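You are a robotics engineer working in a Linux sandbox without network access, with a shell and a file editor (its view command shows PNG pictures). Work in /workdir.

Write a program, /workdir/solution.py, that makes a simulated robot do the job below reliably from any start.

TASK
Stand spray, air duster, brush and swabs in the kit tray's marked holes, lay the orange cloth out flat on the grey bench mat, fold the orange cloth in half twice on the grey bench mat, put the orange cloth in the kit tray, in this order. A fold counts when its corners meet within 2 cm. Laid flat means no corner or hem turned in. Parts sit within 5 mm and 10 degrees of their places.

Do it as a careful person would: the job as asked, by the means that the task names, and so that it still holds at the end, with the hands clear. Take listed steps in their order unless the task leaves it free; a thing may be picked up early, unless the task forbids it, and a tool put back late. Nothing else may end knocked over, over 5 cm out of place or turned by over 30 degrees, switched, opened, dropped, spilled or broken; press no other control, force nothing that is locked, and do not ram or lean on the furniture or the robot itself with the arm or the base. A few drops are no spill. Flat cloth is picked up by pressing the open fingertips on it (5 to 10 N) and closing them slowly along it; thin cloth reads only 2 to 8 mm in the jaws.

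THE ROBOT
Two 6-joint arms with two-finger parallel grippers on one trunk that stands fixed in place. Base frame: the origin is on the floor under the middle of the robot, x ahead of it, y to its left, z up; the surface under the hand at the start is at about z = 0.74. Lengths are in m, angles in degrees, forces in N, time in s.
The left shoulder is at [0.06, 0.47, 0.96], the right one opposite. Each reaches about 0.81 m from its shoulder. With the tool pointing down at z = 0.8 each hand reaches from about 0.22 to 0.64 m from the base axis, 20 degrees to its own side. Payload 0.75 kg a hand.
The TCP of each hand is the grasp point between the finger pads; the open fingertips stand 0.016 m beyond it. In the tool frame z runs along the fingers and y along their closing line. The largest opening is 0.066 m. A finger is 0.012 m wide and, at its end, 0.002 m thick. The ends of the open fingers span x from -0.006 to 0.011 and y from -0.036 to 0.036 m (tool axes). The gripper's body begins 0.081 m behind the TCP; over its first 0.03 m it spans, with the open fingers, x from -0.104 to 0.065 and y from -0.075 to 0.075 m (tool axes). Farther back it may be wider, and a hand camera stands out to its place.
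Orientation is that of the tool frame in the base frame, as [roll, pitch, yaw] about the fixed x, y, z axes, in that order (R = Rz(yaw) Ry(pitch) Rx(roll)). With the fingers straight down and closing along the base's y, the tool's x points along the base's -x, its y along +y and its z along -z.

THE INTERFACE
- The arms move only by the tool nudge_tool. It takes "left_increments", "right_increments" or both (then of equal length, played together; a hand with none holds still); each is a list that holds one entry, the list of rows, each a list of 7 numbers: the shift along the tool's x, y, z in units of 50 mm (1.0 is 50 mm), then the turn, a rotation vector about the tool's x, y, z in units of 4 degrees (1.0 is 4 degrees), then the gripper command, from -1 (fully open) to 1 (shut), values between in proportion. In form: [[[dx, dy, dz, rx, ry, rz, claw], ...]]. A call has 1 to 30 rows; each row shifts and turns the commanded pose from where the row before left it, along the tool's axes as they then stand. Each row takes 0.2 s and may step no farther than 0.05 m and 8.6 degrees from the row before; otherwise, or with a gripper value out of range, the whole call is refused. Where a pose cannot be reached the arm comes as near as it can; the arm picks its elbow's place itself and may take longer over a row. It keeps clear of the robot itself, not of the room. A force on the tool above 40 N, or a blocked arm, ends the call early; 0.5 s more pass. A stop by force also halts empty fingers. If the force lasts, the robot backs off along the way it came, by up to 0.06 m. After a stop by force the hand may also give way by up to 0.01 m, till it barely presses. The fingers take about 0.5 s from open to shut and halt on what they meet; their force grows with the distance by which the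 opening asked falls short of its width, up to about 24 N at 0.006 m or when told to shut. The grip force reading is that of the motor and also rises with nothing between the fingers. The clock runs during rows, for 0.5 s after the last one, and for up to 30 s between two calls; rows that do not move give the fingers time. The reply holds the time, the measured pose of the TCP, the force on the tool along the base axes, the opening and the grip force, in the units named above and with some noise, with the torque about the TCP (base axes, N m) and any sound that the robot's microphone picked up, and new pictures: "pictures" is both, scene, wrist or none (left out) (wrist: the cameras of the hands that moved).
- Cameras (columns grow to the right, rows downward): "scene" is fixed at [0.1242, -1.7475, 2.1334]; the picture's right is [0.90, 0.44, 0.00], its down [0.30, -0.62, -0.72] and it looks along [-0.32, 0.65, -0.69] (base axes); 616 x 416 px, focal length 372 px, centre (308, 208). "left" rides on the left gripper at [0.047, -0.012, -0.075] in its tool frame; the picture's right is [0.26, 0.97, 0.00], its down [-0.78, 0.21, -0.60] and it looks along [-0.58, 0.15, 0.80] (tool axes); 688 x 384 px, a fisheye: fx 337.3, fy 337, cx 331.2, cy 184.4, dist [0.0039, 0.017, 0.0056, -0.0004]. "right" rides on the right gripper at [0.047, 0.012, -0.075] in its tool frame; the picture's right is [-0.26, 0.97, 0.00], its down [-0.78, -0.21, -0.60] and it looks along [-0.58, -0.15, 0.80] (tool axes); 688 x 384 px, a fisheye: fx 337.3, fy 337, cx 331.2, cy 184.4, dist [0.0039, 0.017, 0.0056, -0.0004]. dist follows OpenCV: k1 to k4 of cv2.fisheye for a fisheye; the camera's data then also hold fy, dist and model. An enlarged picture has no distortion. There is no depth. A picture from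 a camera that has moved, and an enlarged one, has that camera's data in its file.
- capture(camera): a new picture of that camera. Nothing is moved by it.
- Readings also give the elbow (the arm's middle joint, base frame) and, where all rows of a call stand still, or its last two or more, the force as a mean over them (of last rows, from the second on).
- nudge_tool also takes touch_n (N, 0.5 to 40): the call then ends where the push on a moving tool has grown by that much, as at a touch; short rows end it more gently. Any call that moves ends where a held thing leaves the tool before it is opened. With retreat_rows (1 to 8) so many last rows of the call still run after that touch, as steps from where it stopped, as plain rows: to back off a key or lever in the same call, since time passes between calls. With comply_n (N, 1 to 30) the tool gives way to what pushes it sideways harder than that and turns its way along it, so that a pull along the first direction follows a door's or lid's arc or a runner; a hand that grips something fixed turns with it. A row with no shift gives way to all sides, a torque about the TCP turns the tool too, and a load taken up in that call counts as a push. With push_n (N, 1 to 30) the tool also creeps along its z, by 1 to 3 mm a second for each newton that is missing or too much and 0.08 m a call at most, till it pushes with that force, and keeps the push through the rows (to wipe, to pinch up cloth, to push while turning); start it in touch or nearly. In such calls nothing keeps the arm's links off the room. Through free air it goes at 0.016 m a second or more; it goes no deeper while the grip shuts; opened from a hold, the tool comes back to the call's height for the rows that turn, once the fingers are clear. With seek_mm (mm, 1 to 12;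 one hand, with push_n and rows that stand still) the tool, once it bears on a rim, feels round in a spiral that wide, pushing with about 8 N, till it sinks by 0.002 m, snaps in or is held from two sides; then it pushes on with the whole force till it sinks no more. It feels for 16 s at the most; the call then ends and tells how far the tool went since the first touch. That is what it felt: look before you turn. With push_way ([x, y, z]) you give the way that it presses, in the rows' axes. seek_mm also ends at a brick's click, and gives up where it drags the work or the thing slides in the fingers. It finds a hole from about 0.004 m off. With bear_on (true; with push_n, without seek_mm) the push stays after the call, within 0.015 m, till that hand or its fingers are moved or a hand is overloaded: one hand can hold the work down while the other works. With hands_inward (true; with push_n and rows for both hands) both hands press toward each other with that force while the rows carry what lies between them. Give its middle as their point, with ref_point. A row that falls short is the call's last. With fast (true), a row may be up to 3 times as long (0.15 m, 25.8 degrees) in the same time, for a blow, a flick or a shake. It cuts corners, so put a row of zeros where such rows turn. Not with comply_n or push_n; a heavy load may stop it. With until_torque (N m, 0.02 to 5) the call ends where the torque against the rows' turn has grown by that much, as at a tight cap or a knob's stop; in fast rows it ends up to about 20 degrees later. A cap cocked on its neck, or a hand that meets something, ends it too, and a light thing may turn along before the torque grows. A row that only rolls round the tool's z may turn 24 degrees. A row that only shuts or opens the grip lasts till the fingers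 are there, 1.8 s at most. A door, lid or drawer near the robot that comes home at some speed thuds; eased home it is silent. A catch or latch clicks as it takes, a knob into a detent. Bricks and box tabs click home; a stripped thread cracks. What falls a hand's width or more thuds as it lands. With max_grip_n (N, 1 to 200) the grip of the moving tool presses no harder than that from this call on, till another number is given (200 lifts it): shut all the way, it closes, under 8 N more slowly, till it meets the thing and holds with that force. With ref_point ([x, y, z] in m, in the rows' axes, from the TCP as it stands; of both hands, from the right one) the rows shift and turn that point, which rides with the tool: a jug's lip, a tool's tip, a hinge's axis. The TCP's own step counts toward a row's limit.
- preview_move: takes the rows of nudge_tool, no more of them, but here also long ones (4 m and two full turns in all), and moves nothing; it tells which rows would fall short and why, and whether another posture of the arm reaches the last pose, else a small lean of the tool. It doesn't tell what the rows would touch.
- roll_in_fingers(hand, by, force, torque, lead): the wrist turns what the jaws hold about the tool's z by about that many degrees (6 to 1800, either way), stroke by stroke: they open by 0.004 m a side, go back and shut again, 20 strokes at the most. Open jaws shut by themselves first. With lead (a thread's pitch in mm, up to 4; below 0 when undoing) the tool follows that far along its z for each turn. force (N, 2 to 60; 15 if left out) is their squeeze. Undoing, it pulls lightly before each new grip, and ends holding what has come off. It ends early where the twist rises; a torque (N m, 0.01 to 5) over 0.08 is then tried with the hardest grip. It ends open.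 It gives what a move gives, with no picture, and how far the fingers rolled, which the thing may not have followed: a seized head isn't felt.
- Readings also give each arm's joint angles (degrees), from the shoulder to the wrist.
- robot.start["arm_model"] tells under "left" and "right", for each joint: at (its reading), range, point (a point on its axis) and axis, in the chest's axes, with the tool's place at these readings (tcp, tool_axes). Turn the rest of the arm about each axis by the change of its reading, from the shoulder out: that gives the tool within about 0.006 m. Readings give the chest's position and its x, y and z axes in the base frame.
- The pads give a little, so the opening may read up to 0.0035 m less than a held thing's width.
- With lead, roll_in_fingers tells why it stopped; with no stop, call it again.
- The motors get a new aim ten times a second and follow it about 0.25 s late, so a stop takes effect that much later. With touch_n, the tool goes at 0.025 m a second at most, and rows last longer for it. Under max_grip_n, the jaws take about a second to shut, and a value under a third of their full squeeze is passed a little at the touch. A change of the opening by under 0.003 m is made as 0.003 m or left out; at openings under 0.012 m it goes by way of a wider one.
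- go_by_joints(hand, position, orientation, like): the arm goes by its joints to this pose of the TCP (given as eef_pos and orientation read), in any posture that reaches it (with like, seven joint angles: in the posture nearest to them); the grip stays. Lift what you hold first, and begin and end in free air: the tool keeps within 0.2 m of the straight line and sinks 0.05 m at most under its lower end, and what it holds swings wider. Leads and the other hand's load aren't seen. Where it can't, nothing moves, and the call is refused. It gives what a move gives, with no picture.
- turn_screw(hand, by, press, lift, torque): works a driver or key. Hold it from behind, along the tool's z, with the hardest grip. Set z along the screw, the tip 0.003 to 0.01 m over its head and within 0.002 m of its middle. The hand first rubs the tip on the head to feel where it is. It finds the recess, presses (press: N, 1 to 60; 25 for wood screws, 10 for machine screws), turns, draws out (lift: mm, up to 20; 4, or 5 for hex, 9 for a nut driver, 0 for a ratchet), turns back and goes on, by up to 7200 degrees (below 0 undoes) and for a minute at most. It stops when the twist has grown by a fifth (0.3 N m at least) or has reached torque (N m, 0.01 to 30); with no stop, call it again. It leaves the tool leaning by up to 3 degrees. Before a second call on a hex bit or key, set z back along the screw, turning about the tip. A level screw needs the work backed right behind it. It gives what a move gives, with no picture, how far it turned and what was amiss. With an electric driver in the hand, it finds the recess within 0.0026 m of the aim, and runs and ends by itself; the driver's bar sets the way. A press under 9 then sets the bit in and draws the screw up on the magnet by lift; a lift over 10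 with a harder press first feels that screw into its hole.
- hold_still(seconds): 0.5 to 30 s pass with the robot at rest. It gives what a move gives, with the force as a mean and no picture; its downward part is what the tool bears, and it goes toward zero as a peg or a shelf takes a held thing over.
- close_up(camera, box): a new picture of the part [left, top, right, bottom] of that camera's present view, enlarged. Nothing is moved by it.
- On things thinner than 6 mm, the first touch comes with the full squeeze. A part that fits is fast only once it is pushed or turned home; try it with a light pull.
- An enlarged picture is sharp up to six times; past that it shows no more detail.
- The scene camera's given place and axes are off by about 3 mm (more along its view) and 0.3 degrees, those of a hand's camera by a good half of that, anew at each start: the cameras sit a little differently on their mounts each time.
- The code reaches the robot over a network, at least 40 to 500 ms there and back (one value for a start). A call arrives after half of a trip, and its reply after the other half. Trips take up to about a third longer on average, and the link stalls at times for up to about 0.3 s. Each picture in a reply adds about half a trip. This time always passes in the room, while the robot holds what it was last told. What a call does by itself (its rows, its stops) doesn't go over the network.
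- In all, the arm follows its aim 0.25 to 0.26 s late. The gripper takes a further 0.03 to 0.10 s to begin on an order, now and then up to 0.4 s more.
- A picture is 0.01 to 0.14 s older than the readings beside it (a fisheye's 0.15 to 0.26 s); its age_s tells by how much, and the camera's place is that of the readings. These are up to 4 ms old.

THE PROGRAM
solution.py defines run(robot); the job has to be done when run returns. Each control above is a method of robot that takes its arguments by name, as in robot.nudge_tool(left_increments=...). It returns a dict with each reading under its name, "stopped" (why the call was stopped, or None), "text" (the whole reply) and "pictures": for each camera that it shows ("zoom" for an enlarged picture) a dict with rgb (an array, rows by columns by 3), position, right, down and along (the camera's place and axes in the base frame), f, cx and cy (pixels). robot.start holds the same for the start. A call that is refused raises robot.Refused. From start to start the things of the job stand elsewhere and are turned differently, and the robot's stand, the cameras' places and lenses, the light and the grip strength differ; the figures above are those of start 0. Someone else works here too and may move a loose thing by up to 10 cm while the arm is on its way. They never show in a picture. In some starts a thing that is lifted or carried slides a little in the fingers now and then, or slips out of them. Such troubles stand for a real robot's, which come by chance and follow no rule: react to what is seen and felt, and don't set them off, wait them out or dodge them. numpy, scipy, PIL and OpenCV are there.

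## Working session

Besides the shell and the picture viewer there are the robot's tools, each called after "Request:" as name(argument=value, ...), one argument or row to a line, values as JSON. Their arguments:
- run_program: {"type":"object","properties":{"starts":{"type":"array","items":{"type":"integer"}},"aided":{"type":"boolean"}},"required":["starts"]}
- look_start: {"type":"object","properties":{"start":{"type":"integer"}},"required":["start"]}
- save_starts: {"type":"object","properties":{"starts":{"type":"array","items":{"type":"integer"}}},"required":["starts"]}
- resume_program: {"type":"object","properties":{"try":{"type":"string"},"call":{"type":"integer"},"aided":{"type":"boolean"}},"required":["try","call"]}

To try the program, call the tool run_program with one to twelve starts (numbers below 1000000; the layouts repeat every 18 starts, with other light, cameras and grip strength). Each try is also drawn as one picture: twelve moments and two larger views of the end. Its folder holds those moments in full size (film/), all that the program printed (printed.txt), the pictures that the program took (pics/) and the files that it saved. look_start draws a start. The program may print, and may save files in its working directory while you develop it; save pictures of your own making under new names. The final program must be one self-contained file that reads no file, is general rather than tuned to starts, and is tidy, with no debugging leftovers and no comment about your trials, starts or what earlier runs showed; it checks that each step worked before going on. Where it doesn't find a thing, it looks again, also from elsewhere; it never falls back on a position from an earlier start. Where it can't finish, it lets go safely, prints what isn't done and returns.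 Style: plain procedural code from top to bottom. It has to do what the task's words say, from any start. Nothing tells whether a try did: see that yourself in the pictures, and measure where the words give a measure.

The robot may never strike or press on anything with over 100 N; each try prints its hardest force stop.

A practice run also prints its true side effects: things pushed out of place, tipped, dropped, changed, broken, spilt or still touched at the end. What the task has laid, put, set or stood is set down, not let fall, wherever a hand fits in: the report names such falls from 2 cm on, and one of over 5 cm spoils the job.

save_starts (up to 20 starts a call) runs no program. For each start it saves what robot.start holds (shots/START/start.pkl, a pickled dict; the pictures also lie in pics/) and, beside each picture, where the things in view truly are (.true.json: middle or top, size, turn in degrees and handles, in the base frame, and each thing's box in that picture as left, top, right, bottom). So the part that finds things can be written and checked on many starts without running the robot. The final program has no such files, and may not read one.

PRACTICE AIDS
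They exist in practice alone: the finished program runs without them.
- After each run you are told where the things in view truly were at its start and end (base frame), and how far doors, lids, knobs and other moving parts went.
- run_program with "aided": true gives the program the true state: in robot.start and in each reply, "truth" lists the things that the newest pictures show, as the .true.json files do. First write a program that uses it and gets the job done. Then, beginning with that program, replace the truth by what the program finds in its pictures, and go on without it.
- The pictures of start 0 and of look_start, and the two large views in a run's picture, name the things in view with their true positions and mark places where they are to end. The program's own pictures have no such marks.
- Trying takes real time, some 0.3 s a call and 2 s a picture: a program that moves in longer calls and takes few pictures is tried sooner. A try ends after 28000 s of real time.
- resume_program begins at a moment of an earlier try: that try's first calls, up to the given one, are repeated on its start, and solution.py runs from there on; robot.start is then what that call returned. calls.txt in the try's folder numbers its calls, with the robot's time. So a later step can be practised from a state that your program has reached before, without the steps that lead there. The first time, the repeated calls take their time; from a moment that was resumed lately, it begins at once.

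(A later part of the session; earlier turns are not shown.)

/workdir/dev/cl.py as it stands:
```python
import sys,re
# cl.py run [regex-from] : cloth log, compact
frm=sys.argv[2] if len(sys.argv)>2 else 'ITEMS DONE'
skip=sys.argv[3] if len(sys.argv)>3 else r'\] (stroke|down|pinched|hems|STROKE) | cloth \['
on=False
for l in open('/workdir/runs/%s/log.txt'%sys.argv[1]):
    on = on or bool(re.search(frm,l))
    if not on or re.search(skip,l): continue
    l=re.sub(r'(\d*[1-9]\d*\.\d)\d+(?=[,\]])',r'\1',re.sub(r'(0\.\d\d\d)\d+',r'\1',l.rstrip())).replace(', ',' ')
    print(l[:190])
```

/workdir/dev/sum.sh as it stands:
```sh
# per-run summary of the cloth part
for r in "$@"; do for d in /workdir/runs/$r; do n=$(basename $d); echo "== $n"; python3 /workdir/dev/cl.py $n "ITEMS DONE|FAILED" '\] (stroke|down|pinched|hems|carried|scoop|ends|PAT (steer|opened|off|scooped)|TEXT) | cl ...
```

```bash
cd /workdir; sh dev/sum.sh "121_*"; grep -h "tray again" runs/121_*/log.txt | cut -c1-200; cat runs/121_*/printed.txt
```

```text
== 121_start0
[246 282] ITEMS DONE
0.30 0.60 1.00 S 0.99 S 1.02 [326 411] FLAT
[358 467] SEEN cover 0.52 mid [392 115] sides [157 314 150 318] diag [347 355] bends [73 71 74 91] dent 2 bulge 6 turn -2
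[358 467] FOLDED1 True
[358 467] STRIP upper-lower right [-1 0 20] left [1 2 6] ORDER [0 1 2 3]
[358 467] STRIP upper-lower right [-1 0 20] left [1 2 6] ORDER [0 1 2 3]
[369 495] scooped 0.006 [-0.056 -38.1 6.1]
[380 506] flap [33.0 32.0 32.0 32.0 32.0 32.0 35.0 32.0 28.0 24.0 19.0 14.0]
[399 529] SEEN cover 0.28 mid [394 25] sides [152 168 154 151] diag [217 224] bends [35 79 67 66] dent 0 bulge 12 turn 0
[399 529] PAT mat K [467 -46 752] x [-6 -2 3 6] y [4 1 -14 9] z [3 10 14 20] SPREAD 23 0.28 0.773 
[400 529] square [16.3 17.1] 5.9198
[400 529] FOLDED2 True
[400 529] square [16.3 17.1] 5.9198
[407 541] tray search 0.494 [np.float64(0.357) np.float64(-0.297) np.float64(-0.010)]
[407 541] tray again [0.357 -0.297 -0.010] [0.356 -0.297 -0.010]
[418 567] scooped 0.010 [3.0 52.7 6.9]
[448 597] SEEN cover 0.28 mid [314 -298] sides [153 172 156 152] diag [220 228] bends [63 80 66 51] dent 1 bulge 8 turn -2
[448 597] PAT end K [375 -378 756] x [-11 -4 5 10] y [-2 -1 -11 13] z [7 14 20 23] SPREAD 25 0.26 0.784 
[448 597] END
== 121_start11
[267 330] ITEMS DONE
0.29 0.78 0.93 S 1.01 S 1.02 0.92 S 0.92 S 0.99 [395 534] FLAT
[436 590] SEEN cover 0.51 mid [395 218] sides [149 316 153 313] diag [344 354] bends [79 70 73 86] dent 2 bulge 6 turn 0
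[436 590] FOLDED1 True
[436 590] STRIP upper-lower right [9 -2 4] left [3 0 5] ORDER [0 1 2 3]
[436 590] STRIP upper-lower right [9 -2 4] left [3 0 5] ORDER [0 1 2 3]
[447 620] scooped 0.006 [3.0 -38.5 4.4]
[458 630] flap [31.0 31.0 31.0 31.0 31.0 31.0 33.0 33.0 34.0 34.0 34.0 34.0]
[477 656] SEEN cover 0.28 mid [401 139] sides [161 163 155 143] diag [222 218] bends [73 61 70 58] dent 0 bulge 9 turn 4
[477 656] PAT mat K [474 67 750] x [-14 -4 6 11] y [-7 -9 -4 20] z [3 7 12 20] SPREAD 36 0.28 0.772 
[478 656] square [1.4 13.1] -6.1844
[478 656] FOLDED2 False
[478 656] square [1.4 13.1] -6.1844
[481 658] SEEN cover 0.28 mid [402 140] sides [162 161 155 145] diag [220 220] bends [69 51 66 59] dent 0 bulge 10 turn 4
[497 698] SEEN cover 0.65 mid [373 137] sides [295 299 209 151] diag [333 313] bends [32 73 74 9] dent 6 bulge 32 turn 30
[515 740] SEEN cover 0.71 mid [408 134] sides [186 316 305 294] diag [354 415] bends [47 86 66 100] dent 37 bulge 19 turn -13
[536 779] SEEN cover 1.00 mid [486 150] sides [307 308 305 315] diag [435 438] bends [75 80 73 85] dent 5 bulge 9 turn 0
S [554 800] SEEN cover 1.02 mid [418 149] sides [313 316 314 313] diag [450 439] bends [80 74 75 78] dent 4 bulge 8 turn 0
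[554 800] FLAT
[592 855] SEEN cover 0.51 mid [391 220] sides [154 314 156 313] diag [350 350] bends [77 77 73 79] dent 3 bulge 5 turn 1
[592 855] FOLDED1 True
[592 855] STRIP upper-lower right [11 -4 9] left [4 0 6] ORDER [3 2 1 0]
[592 855] STRIP upper-lower right [11 -4 9] left [4 0 6] ORDER [3 2 1 0]
[603 881] scooped 0.004 [3.6 -36.4 3.6]
[614 891] flap [33.0 33.0 33.0 33.0 33.0 33.0 34.0 34.0 34.0 35.0 35.0 35.0]
[632 915] SEEN cover 0.27 mid [395 138] sides [163 158 155 147] diag [223 217] bends [77 73 67 58] dent 0 bulge 7 turn 1
[632 915] PAT mat K [468 65 752] x [-10 1 6 3] y [0 -4 -6 9] z [3 9 15 20] SPREAD 17 0.27 0.772 
[633 915] square [0.351 7.8] -2.718
[633 915] FOLDED2 True
[633 915] square [0.351 7.8] -2.718
[640 926] tray search 0.485 [np.float64(0.349) np.float64(-0.192) np.float64(-0.001)]
[640 926] tray again [0.349 -0.192 -0.001] [0.348 -0.191 -0.001]
[652 954] scooped 0.01 [4.1 51.1 9.0]
[683 985] SEEN cover 0.27 mid [310 -200] sides [157 165 157 147] diag [219 224] bends [73 73 66 58] dent 3 bulge 7 turn 5
[683 985] PAT end K [378 -267 757] x [-21 7 9 6] y [-1 1 -10 10] z [7 10 22 29] SPREAD 31 0.26 0.783 
[683 985] END
== 121_start12
[220 295] ITEMS DONE
0.35 0.99 S 1.03 [259 367] FLAT
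[289 429] SEEN cover 0.52 mid [393 48] sides [158 317 147 316] diag [353 350] bends [80 71 78 67] dent 0 bulge 6 turn -1
[289 429] FOLDED1 True
[289 429] STRIP upper-lower right [4 -1 5] left [4 0 6] ORDER [1 2 3 0]
[289 429] STRIP upper-lower right [4 -1 5] left [4 0 6] ORDER [1 2 3 0]
[300 456] scooped 0.005 [0.703 -35.5 7.0]
[311 468] flap [29.0 29.0 29.0 29.0 29.0 29.0 26.0 26.0 26.0 26.0 26.0 26.0]
[330 495] SEEN cover 0.28 mid [397 -36] sides [160 170 157 148] diag [225 223] bends [79 88 59 58] dent 1 bulge 9 turn -2
[330 495] PAT mat K [470 -110 752] x [-5 -1 2 4] y [2 0 -13 11] z [3 8 14 23] SPREAD 24 0.28 0.769 
[331 495] square [2.4 13.9] -1.8224
[331 495] FOLDED2 True
[331 495] square [2.4 13.9] -1.8224
[338 509] tray search 0.459 [np.float64(0.407) np.float64(-0.386) np.float64(0.002)]
[338 509] tray again [0.407 -0.386 0.002] [0.407 -0.389 0.002]
[349 538] scooped 0.009 [5.9 52.6 7.4]
[380 574] SEEN cover 0.27 mid [370 -392] sides [146 167 160 153] diag [216 226] bends [78 77 66 51] dent 3 bulge 9 turn 5
[380 574] PAT end K [440 -463 756] x [-9 -3 6 7] y [-2 -4 -9 16] z [7 11 18 27] SPREAD 25 0.26 0.786 
[380 574] END
== 121_start15
[299 409] ITEMS DONE
0.28 0.90 0.93 S 0.92 S 0.95 1.01 S 1.02 [406 616] FLAT
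[440 681] SEEN cover 0.51 mid [392 228] sides [145 317 146 313] diag [346 348] bends [63 71 79 80] dent 1 bulge 10 turn 0
[440 681] FOLDED1 True
[440 681] STRIP upper-lower right [4 0 9] left [4 4 5] ORDER [0 1 2 3]
[440 681] STRIP upper-lower right [4 0 9] left [4 4 5] ORDER [0 1 2 3]
[451 708] scooped 0.004 [0.177 -36.4 4.6]
[462 720] flap [32.0 32.0 33.0 33.0 33.0 33.0 33.0 33.0 33.0 33.0 33.0 34.0]
[481 747] SEEN cover 0.27 mid [394 146] sides [161 160 155 146] diag [219 220] bends [67 77 66 59] dent 0 bulge 9 turn 2
[481 747] PAT mat K [467 72 754] x [-6 -1 5 3] y [-3 -3 -7 13] z [3 11 20 24] SPREAD 20 0.27 0.775 
[482 747] square [8.5 8.9] -0.344
[482 747] FOLDED2 True
[482 747] square [8.5 8.9] -0.344
[489 760] tray search 0.487 [np.float64(0.403) np.float64(-0.185) np.float64(0.005)]
[489 760] tray again [0.403 -0.185 0.005] [0.402 -0.185 0.005]
[501 790] scooped 0.009 [4.5 51.8 7.8]
[532 825] SEEN cover 0.27 mid [363 -189] sides [155 168 154 145] diag [217 223] bends [73 79 59 59] dent 2 bulge 9 turn 0
[532 825] PAT end K [429 -267 758] x [1 -4 1 1] y [5 -9 -8 13] z [7 15 22 27] SPREAD 21 0.26 0.784 
[532 825] END
== 121_start16
[274 315] ITEMS DONE
0.34 0.90 0.95 S 0.96 S 1.00 [341 440] FLAT
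[372 494] SEEN cover 0.51 mid [389 167] sides [152 314 154 315] diag [355 345] bends [85 66 71 77] dent 2 bulge 5 turn 0
[372 494] FOLDED1 True
[372 494] STRIP upper-lower right [10 -4 3] left [4 2 6] ORDER [1 2 3 0]
[372 494] STRIP upper-lower right [10 -4 3] left [4 2 6] ORDER [1 2 3 0]
[383 520] scooped 0.004 [1.0 -37.0 4.9]
[394 530] flap [30.0 30.0 30.0 30.0 29.0 29.0 32.0 32.0 32.0 33.0 33.0 33.0]
[412 554] SEEN cover 0.29 mid [395 86] sides [155 174 154 152] diag [231 217] bends [85 66 59 54] dent 5 bulge 13 turn 0
[412 554] PAT mat K [464 14 750] x [-10 0 0 11] y [-1 -6 -18 24] z [3 6 12 21] SPREAD 42 0.28 0.773 
[413 554] square [0.870 12.7] -10.633
[413 554] FOLDED2 False
[413 554] square [0.870 12.7] -10.633
[416 556] SEEN cover 0.29 mid [396 87] sides [158 175 153 153] diag [230 222] bends [85 75 59 61] dent 2 bulge 13 turn 0
[435 600] SEEN cover 0.25 mid [520 208] sides [90 192 189 141] diag [235 186] bends [26 43 66 77] dent 15 bulge 11 turn -25
F [451 634] SEEN cover 0.23 mid [427 128] sides [259 20 214 144] diag [261 223] bends [36 77 21 74] dent 10 bulge 32 turn 5
[475 690] SEEN cover 0.58 mid [521 96] sides [150 269 313 245] diag [349 323] bends [84 29 70 70] dent 39 bulge 18 turn 19
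[499 730] SEEN cover 0.78 mid [398 86] sides [292 207 311 311] diag [360 425] bends [82 80 65 73] dent 17 bulge 7 turn -1
[525 774] SEEN cover 0.95 mid [404 98] sides [285 316 276 309] diag [423 416] bends [83 74 73 84] dent 2 bulge 17 turn 0
S [540 793] SEEN cover 1.00 mid [318 101] sides [315 315 313 313] diag [443 445] bends [78 70 70 101] dent 286 bulge 9 turn 0 PART
[543 796] SEEN cover 0.94 mid [327 100] sides [295 315 296 307] diag [433 424] bends [79 71 66 99] dent 17 bulge 9 turn 0
S [560 817] SEEN cover 1.01 mid [378 102] sides [313 314 312 315] diag [441 446] bends [78 73 73 85] dent 6 bulge 10 turn 1
[560 817] FLAT
[597 873] SEEN cover 0.51 mid [389 164] sides [153 316 146 315] diag [356 343] bends [77 58 81 87] dent 2 bulge 5 turn 0
[597 873] FOLDED1 True
[597 873] STRIP upper-lower right [11 -3 3] left [0 2 5] ORDER [2 1 0 3]
[597 873] STRIP upper-lower right [11 -3 3] left [0 2 5] ORDER [2 1 0 3]
[608 897] scooped 0.004 [0.566 -36.0 4.1]
[619 908] flap [33.0 33.0 33.0 33.0 33.0 33.0 34.0 34.0 35.0 35.0 35.0 34.0]
[636 931] SEEN cover 0.27 mid [391 85] sides [161 161 154 149] diag [226 216] bends [80 70 66 59] dent 0 bulge 7 turn 2
[636 931] PAT mat K [463 11 754] x [-8 3 3 3] y [0 -3 -6 10] z [3 5 22 24] SPREAD 15 0.27 0.769 
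[637 931] square [1.0 6.8] -6.618
[637 931] FOLDED2 False
[637 931] square [1.0 6.8] -6.618
[640 933] SEEN cover 0.27 mid [392 86] sides [160 161 155 152] diag [226 218] bends [73 71 64 70] dent 0 bulge 5 turn 1
[657 979] SEEN cover 0.46 mid [462 193] sides [321 176 189 141] diag [271 314] bends [72 37 13 59] dent 21 bulge 29 turn 29
[679 1023] SEEN cover 0.46 mid [359 101] sides [298 263 46 323] diag [353 277] bends [79 67 14 43] dent 39 bulge 29 turn 38
[703 1071] SEEN cover 0.94 mid [496 93] sides [270 304 295 309] diag [420 412] bends [64 72 93 75] dent 3 bulge 20 turn 4
S [719 1090] SEEN cover 1.02 mid [437 84] sides [313 318 314 311] diag [448 439] bends [73 73 80 73] dent 3 bulge 7 turn 2
[719 1090] FLAT
[751 1145] SEEN cover 0.51 mid [389 172] sides [147 317 156 314] diag [348 353] bends [78 80 73 84] dent 2 bulge 6 turn 1
[751 1145] FOLDED1 True
[751 1145] STRIP upper-lower right [6 -2 5] left [6 -1 11] ORDER [1 0 3 2]
[751 1145] STRIP upper-lower right [6 -2 5] left [6 -1 11] ORDER [1 0 3 2]
[762 1170] scooped 0.004 [-0.849 -36.7 5.4]
[773 1180] flap [31.0 30.0 31.0 31.0 31.0 31.0 32.0 33.0 33.0 34.0 34.0 34.0]
[791 1204] SEEN cover 0.27 mid [393 88] sides [160 163 154 147] diag [221 220] bends [77 74 59 60] dent 1 bulge 8 turn 0
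[791 1204] PAT mat K [463 12 750] x [-7 -1 5 4] y [0 -2 -8 10] z [3 8 11 19] SPREAD 18 0.28 0.775 
[792 1204] square [6.5 8.8] -0.303
[792 1204] FOLDED2 True
[792 1204] square [6.5 8.8] -0.303
[799 1216] tray search 0.487 [np.float64(0.358) np.float64(-0.241) np.float64(0.005)]
[799 1216] tray again [0.358 -0.242 0.005] [0.355 -0.242 0.005]
[811 1244] scooped 0.009 [5.8 51.1 7.1]
[842 1275] SEEN cover 0.27 mid [314 -244] sides [150 167 158 151] diag [216 225] bends [80 78 73 61] dent 3 bulge 7 turn 4
[842 1275] PAT end K [383 -321 754] x [-8 -1 4 4] y [-3 -1 -9 12] z [7 12 15 23] SPREAD 20 0.25 0.786 
[842 1275] END
== 121_start3
[381 454] ITEMS DONE
0.32 0.86 S 0.88 S 0.89 0.90 S 0.99 S 1.03 [481 623] FLAT
[511 674] SEEN cover 0.52 mid [392 121] sides [153 316 158 316] diag [352 353] bends [73 80 73 86] dent 0 bulge 5 turn 1
[511 674] FOLDED1 True
[511 674] STRIP upper-lower right [3 -4 7] left [2 0 10] ORDER [2 3 0 1]
[511 674] STRIP upper-lower right [3 -4 7] left [2 0 10] ORDER [2 3 0 1]
[522 700] scooped 0.005 [0.664 -36.8 6.6]
[533 710] flap [31.0 31.0 31.0 31.0 31.0 31.0 32.0 33.0 33.0 33.0 33.0 33.0]
[552 736] SEEN cover 0.28 mid [397 34] sides [163 158 159 144] diag [223 219] bends [55 71 74 58] dent 1 bulge 11 turn 2
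[552 736] PAT mat K [472 -36 751] x [-6 -2 5 3] y [1 -3 -7 10] z [3 8 13 20] SPREAD 17 0.27 0.77 
[553 736] square [1.7 9.5] 0.565
[553 736] FOLDED2 True
[556 739] SEEN cover 0.28 mid [398 34] sides [164 159 159 142] diag [221 220] bends [51 66 67 62] dent 0 bulge 10 turn 2
[565 756] MISSED out of reach
[571 765] SEEN cover 0.20 mid [429 104] sides [163 131 139 91] diag [175 197] bends [53 84 58 62] dent 0 bulge 25 turn 14
[596 808] SEEN cover 0.36 mid [345 10] sides [184 148 238 199] diag [240 300] bends [31 76 77 94] dent 32 bulge 17 turn -24
[614 849] SEEN cover 0.82 mid [488 46] sides [301 273 320 246] diag [412 396] bends [80 67 64 71] dent 8 bulge 8 turn 1
[636 894] SEEN cover 0.81 mid [380 38] sides [236 316 269 297] diag [395 399] bends [77 75 66 21] dent 9 bulge 12 turn -5
[654 934] SEEN cover 0.98 mid [486 47] sides [307 306 299 317] diag [435 434] bends [69 67 77 78] dent 6 bulge 10 turn 1
S [670 953] SEEN cover 1.03 mid [415 49] sides [316 314 315 315] diag [445 446] bends [70 73 71 78] dent 4 bulge 7 turn 2
[670 953] FLAT
[701 1010] SEEN cover 0.52 mid [391 119] sides [158 313 148 315] diag [355 343] bends [83 73 73 85] dent 2 bulge 6 turn -1
[701 1010] FOLDED1 True
[701 1010] STRIP upper-lower right [1 0 9] left [2 1 5] ORDER [2 1 0 3]
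[701 1010] STRIP upper-lower right [1 0 9] left [2 1 5] ORDER [2 1 0 3]
[712 1036] scooped 0.004 [0.034 -35.2 4.8]
[723 1046] flap [29.0 29.0 29.0 29.0 29.0 29.0 29.0 29.0 29.0 29.0 30.0 30.0]
[742 1077] SEEN cover 0.27 mid [393 37] sides [161 159 155 150] diag [224 217] bends [77 66 57 61] dent 0 bulge 7 turn 0
[742 1077] PAT mat K [467 -36 753] x [-2 0 1 1] y [1 1 -7 6] z [3 9 18 22] SPREAD 13 0.27 0.768 
[743 1077] square [1.0 7.3] -3.0485
[743 1077] FOLDED2 True
[743 1077] square [1.0 7.3] -3.0485
[750 1089] tray search 0.499 [np.float64(0.408) np.float64(-0.289) np.float64(0.003)]
[750 1089] tray again [0.408 -0.289 0.003] [0.407 -0.291 0.003]
[761 1116] scooped 0.010 [6.1 51.1 10.5]
[791 1148] SEEN cover 0.26 mid [363 -294] sides [149 164 152 144] diag [207 223] bends [74 80 60 55] dent 2 bulge 9 turn -1
[791 1148] PAT end K [425 -375 759] x [-9 0 4 5] y [0 -6 -6 12] z [7 16 24 28] SPREAD 18 0.25 0.783 
[791 1148] END
== 121_start7
[246 311] ITEMS DONE
0.34 0.88 S 1.02 [293 394] FLAT
[324 447] SEEN cover 0.52 mid [392 115] sides [153 317 149 316] diag [351 351] bends [80 75 78 79] dent 1 bulge 7 turn 0
[324 447] FOLDED1 True
[324 447] STRIP upper-lower right [3 -1 7] left [2 0 8] ORDER [1 2 3 0]
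[324 447] STRIP upper-lower right [3 -1 7] left [2 0 8] ORDER [1 2 3 0]
[335 472] scooped 0.004 [0.356 -35.3 7.3]
[346 483] flap [28.0 28.0 28.0 28.0 28.0 28.0 30.0 30.0 31.0 31.0 31.0 31.0]
[365 509] SEEN cover 0.27 mid [396 28] sides [162 160 161 143] diag [223 219] bends [68 70 67 61] dent 1 bulge 10 turn -1
[365 509] PAT mat K [467 -46 754] x [-3 -1 4 1] y [2 1 -9 6] z [3 8 16 29] SPREAD 15 0.27 0.772 
[366 509] square [3.7 10.8] 4.4337
[366 509] FOLDED2 True
[369 512] SEEN cover 0.27 mid [397 28] sides [166 158 161 140] diag [222 220] bends [71 70 59 57] dent 1 bulge 11 turn -1
[386 555] SEEN cover 0.34 mid [446 -63] sides [313 12 359 150] diag [314 363] bends [74 95 90 59] dent 6 bulge 29 turn 5
[412 612] SEEN cover 0.50 mid [370 37] sides [157 258 172 278] diag [310 320] bends [27 82 73 65] dent 8 bulge 41 turn -5
[429 650] SEEN cover 0.95 mid [481 41] sides [290 314 292 313] diag [428 427] bends [78 83 66 78] dent 8 bulge 11 turn 0
S [446 671] SEEN cover 1.03 mid [439 37] sides [317 317 319 314] diag [450 446] bends [79 71 77 81] dent 3 bulge 5 turn 0
[446 671] FLAT
[478 725] SEEN cover 0.52 mid [390 113] sides [152 318 156 314] diag [355 348] bends [84 81 80 77] dent 0 bulge 5 turn 1
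[478 725] FOLDED1 True
[478 725] STRIP upper-lower right [1 -5 8] left [5 -2 8] ORDER [3 0 1 2]
[478 725] STRIP upper-lower right [1 -5 8] left [5 -2 8] ORDER [3 0 1 2]
[489 756] scooped 0.006 [1.4 -37.2 6.4]
[500 767] flap [29.0 29.0 29.0 29.0 29.0 28.0 30.0 31.0 31.0 31.0 31.0 31.0]
[519 793] SEEN cover 0.28 mid [395 24] sides [162 157 159 144] diag [223 217] bends [71 73 60 59] dent 0 bulge 9 turn 0
[519 793] PAT mat K [469 -47 750] x [-4 -3 5 3] y [5 0 -9 4] z [3 8 10 19] SPREAD 15 0.27 0.773 
[520 793] square [1.8 11.3] 3.4878
[520 793] FOLDED2 True
[520 793] square [1.8 11.3] 3.4878
[527 806] tray search 0.486 [np.float64(0.456) np.float64(-0.299) np.float64(-0.024)]
[527 806] tray again [0.456 -0.299 -0.024] [0.454 -0.299 -0.007]
[538 833] scooped 0.010 [3.3 52.4 6.3]
[567 865] SEEN cover 0.27 mid [414 -299] sides [135 165 161 159] diag [222 216] bends [80 58 60 59] dent 3 bulge 12 turn 6
[567 865] PAT end K [476 -372 752] x [-16 -2 8 11] y [0 -4 -6 10] z [7 14 7 19] SPREAD 28 0.26 0.781 
[567 865] END
== 121_start9
[223 262] ITEMS DONE
0.35 0.35 0.96 S 1.03 [263 322] FLAT
[293 376] SEEN cover 0.52 mid [390 119] sides [152 316 156 314] diag [352 349] bends [78 73 70 75] dent 1 bulge 6 turn 1
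[293 376] FOLDED1 True
[293 376] STRIP upper-lower right [4 -3 5] left [10 -3 5] ORDER [1 2 3 0]
[293 376] STRIP upper-lower right [4 -3 5] left [10 -3 5] ORDER [1 2 3 0]
[304 400] scooped 0.006 [2.0 -34.6 6.2]
[315 410] flap [31.0 30.0 30.0 30.0 30.0 30.0 34.0 34.0 34.0 34.0 35.0 35.0]
[333 432] SEEN cover 0.28 mid [395 38] sides [167 157 154 147] diag [223 219] bends [79 78 58 57] dent 0 bulge 9 turn 3
[333 432] PAT mat K [469 -33 752] x [-8 -4 10 3] y [-2 -5 -2 10] z [3 8 14 24] SPREAD 17 0.27 0.771 
[334 432] square [1.3 13.9] -5.1888
[334 432] FOLDED2 False
[334 432] square [1.3 13.9] -5.1888
[337 435] SEEN cover 0.28 mid [396 38] sides [169 156 157 145] diag [223 221] bends [71 79 59 60] dent 0 bulge 9 turn 3
[359 475] SEEN cover 0.44 mid [539 66] sides [288 125 303 152] diag [301 349] bends [73 54 62 71] dent 37 bulge 32 turn -39
[375 513] SEEN cover 0.56 mid [386 48] sides [169 313 176 299] diag [351 351] bends [70 73 73 85] dent 15 bulge 14 turn -2
[400 566] SEEN cover 0.40 mid [518 71] sides [159 308 211 202] diag [299 318] bends [16 85 74 62] dent 101 bulge 48 turn -3
[419 608] SEEN cover 0.90 mid [445 55] sides [287 305 315 283] diag [427 414] bends [58 72 75 71] dent 22 bulge 14 turn -4
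S [436 629] SEEN cover 0.99 mid [492 44] sides [316 305 310 313] diag [438 441] bends [78 73 67 73] dent 15 bulge 14 turn -3
S [453 648] SEEN cover 1.03 mid [438 50] sides [316 315 314 313] diag [447 443] bends [78 71 67 70] dent 4 bulge 9 turn -3
[453 648] FLAT
[484 698] SEEN cover 0.52 mid [393 122] sides [152 317 147 312] diag [345 351] bends [49 77 77 86] dent 0 bulge 7 turn -1
[484 698] FOLDED1 True
[484 698] STRIP upper-lower right [3 0 9] left [3 6 5] ORDER [0 1 2 3]
[484 698] STRIP upper-lower right [3 0 9] left [3 6 5] ORDER [0 1 2 3]
[495 723] scooped 0.004 [-0.041 -37.2 6.4]
[506 733] flap [32.0 32.0 32.0 33.0 33.0 33.0 32.0 32.0 32.0 32.0 33.0 33.0]
[524 758] SEEN cover 0.28 mid [395 37] sides [165 160 156 145] diag [221 221] bends [63 78 67 63] dent 0 bulge 9 turn 0
[524 758] PAT mat K [468 -36 754] x [-4 -1 4 2] y [0 0 -7 8] z [3 10 18 26] SPREAD 15 0.27 0.772 
[525 758] square [6.6 9.0] 3.9306
[525 758] FOLDED2 True
[525 758] square [6.6 9.0] 3.9306
[532 769] tray search 0.517 [np.float64(0.457) np.float64(-0.291) np.float64(0.004)]
[532 769] tray again [0.457 -0.291 0.004] [0.456 -0.291 0.004]
[543 796] scooped 0.009 [4.5 53.4 10.0]
[573 826] SEEN cover 0.27 mid [415 -296] sides [154 164 156 153] diag [216 227] bends [70 80 67 51] dent 3 bulge 7 turn 1
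[573 826] PAT end K [485 -370 758] x [-7 -4 6 6] y [-3 -4 -7 15] z [7 13 20 30] SPREAD 22 0.25 0.783 
[573 826] END
[407 541] tray again [0.3574, -0.2977, -0.0107] [0.3569, -0.2978, -0.0107]
[640 926] tray again [0.3496, -0.1926, -0.0013] [0.3484, -0.1914, -0.0013]
[338 509] tray again [0.4079, -0.3866, 0.0023] [0.4076, -0.3899, 0.0023]
[489 760] tray again [0.4036, -0.1855, 0.0055] [0.4024, -0.1856, 0.0055]
[799 1216] tray again [0.3581, -0.242, 0.0058] [0.3558, -0.2421, 0.0058]
[108 128] tray again [0.4082, -0.2926, 0.0032] [0.4082, -0.2918, 0.0032]
[750 1089] tray again [0.4082, -0.2896, 0.0032] [0.4077, -0.2918, 0.0032]
[527 806] tray again [0.4566, -0.2991, -0.0246] [0.4541, -0.299, -0.0072]
[532 769] tray again [0.4572, -0.2914, 0.0041] [0.4566, -0.2912, 0.0041]
```

```bash
cd /workdir
cp -r dev/src dev/src_1520; cat dev/tags.py; python3 dev/tags.py 3 600 layers3 121_start0 121_start12 121_start16
```

```text
import sys,glob,pickle,cv2,numpy as np
# tags.py cols size tag[,tag] run... : scene zooms with these tags -> pics/m.png
cols,size,tags=int(sys.argv[1]),int(sys.argv[2]),sys.argv[3].split(',')
ims=[]
for pat in sys.argv[4:]:
  for run in sorted(glob.glob('/workdir/runs/'+pat)):
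    for f in sorted(glob.glob(run+'/looks/*.pkl')):
        d=pickle.load(open(f,'rb'))
        if d['tag'] in tags:
            im=cv2.imdecode(d['png'],1); im=cv2.resize(im,(size,int(size*0.68)),interpolation=cv2.INTER_AREA)
            cv2.putText(im,run.split('/')[-1]+' '+f.split('/')[-1][:6]+' '+d['tag'],(3,14),0,0.45,(0,255,255),1); ims.append(im)
while len(ims)%cols: ims.append(np.zeros_like(ims[0]))
cv2.imwrite('/workdir/pics/m.png',np.vstack([np.hstack(ims[i:i+cols]) for i in range(0,len(ims),cols)]))
```

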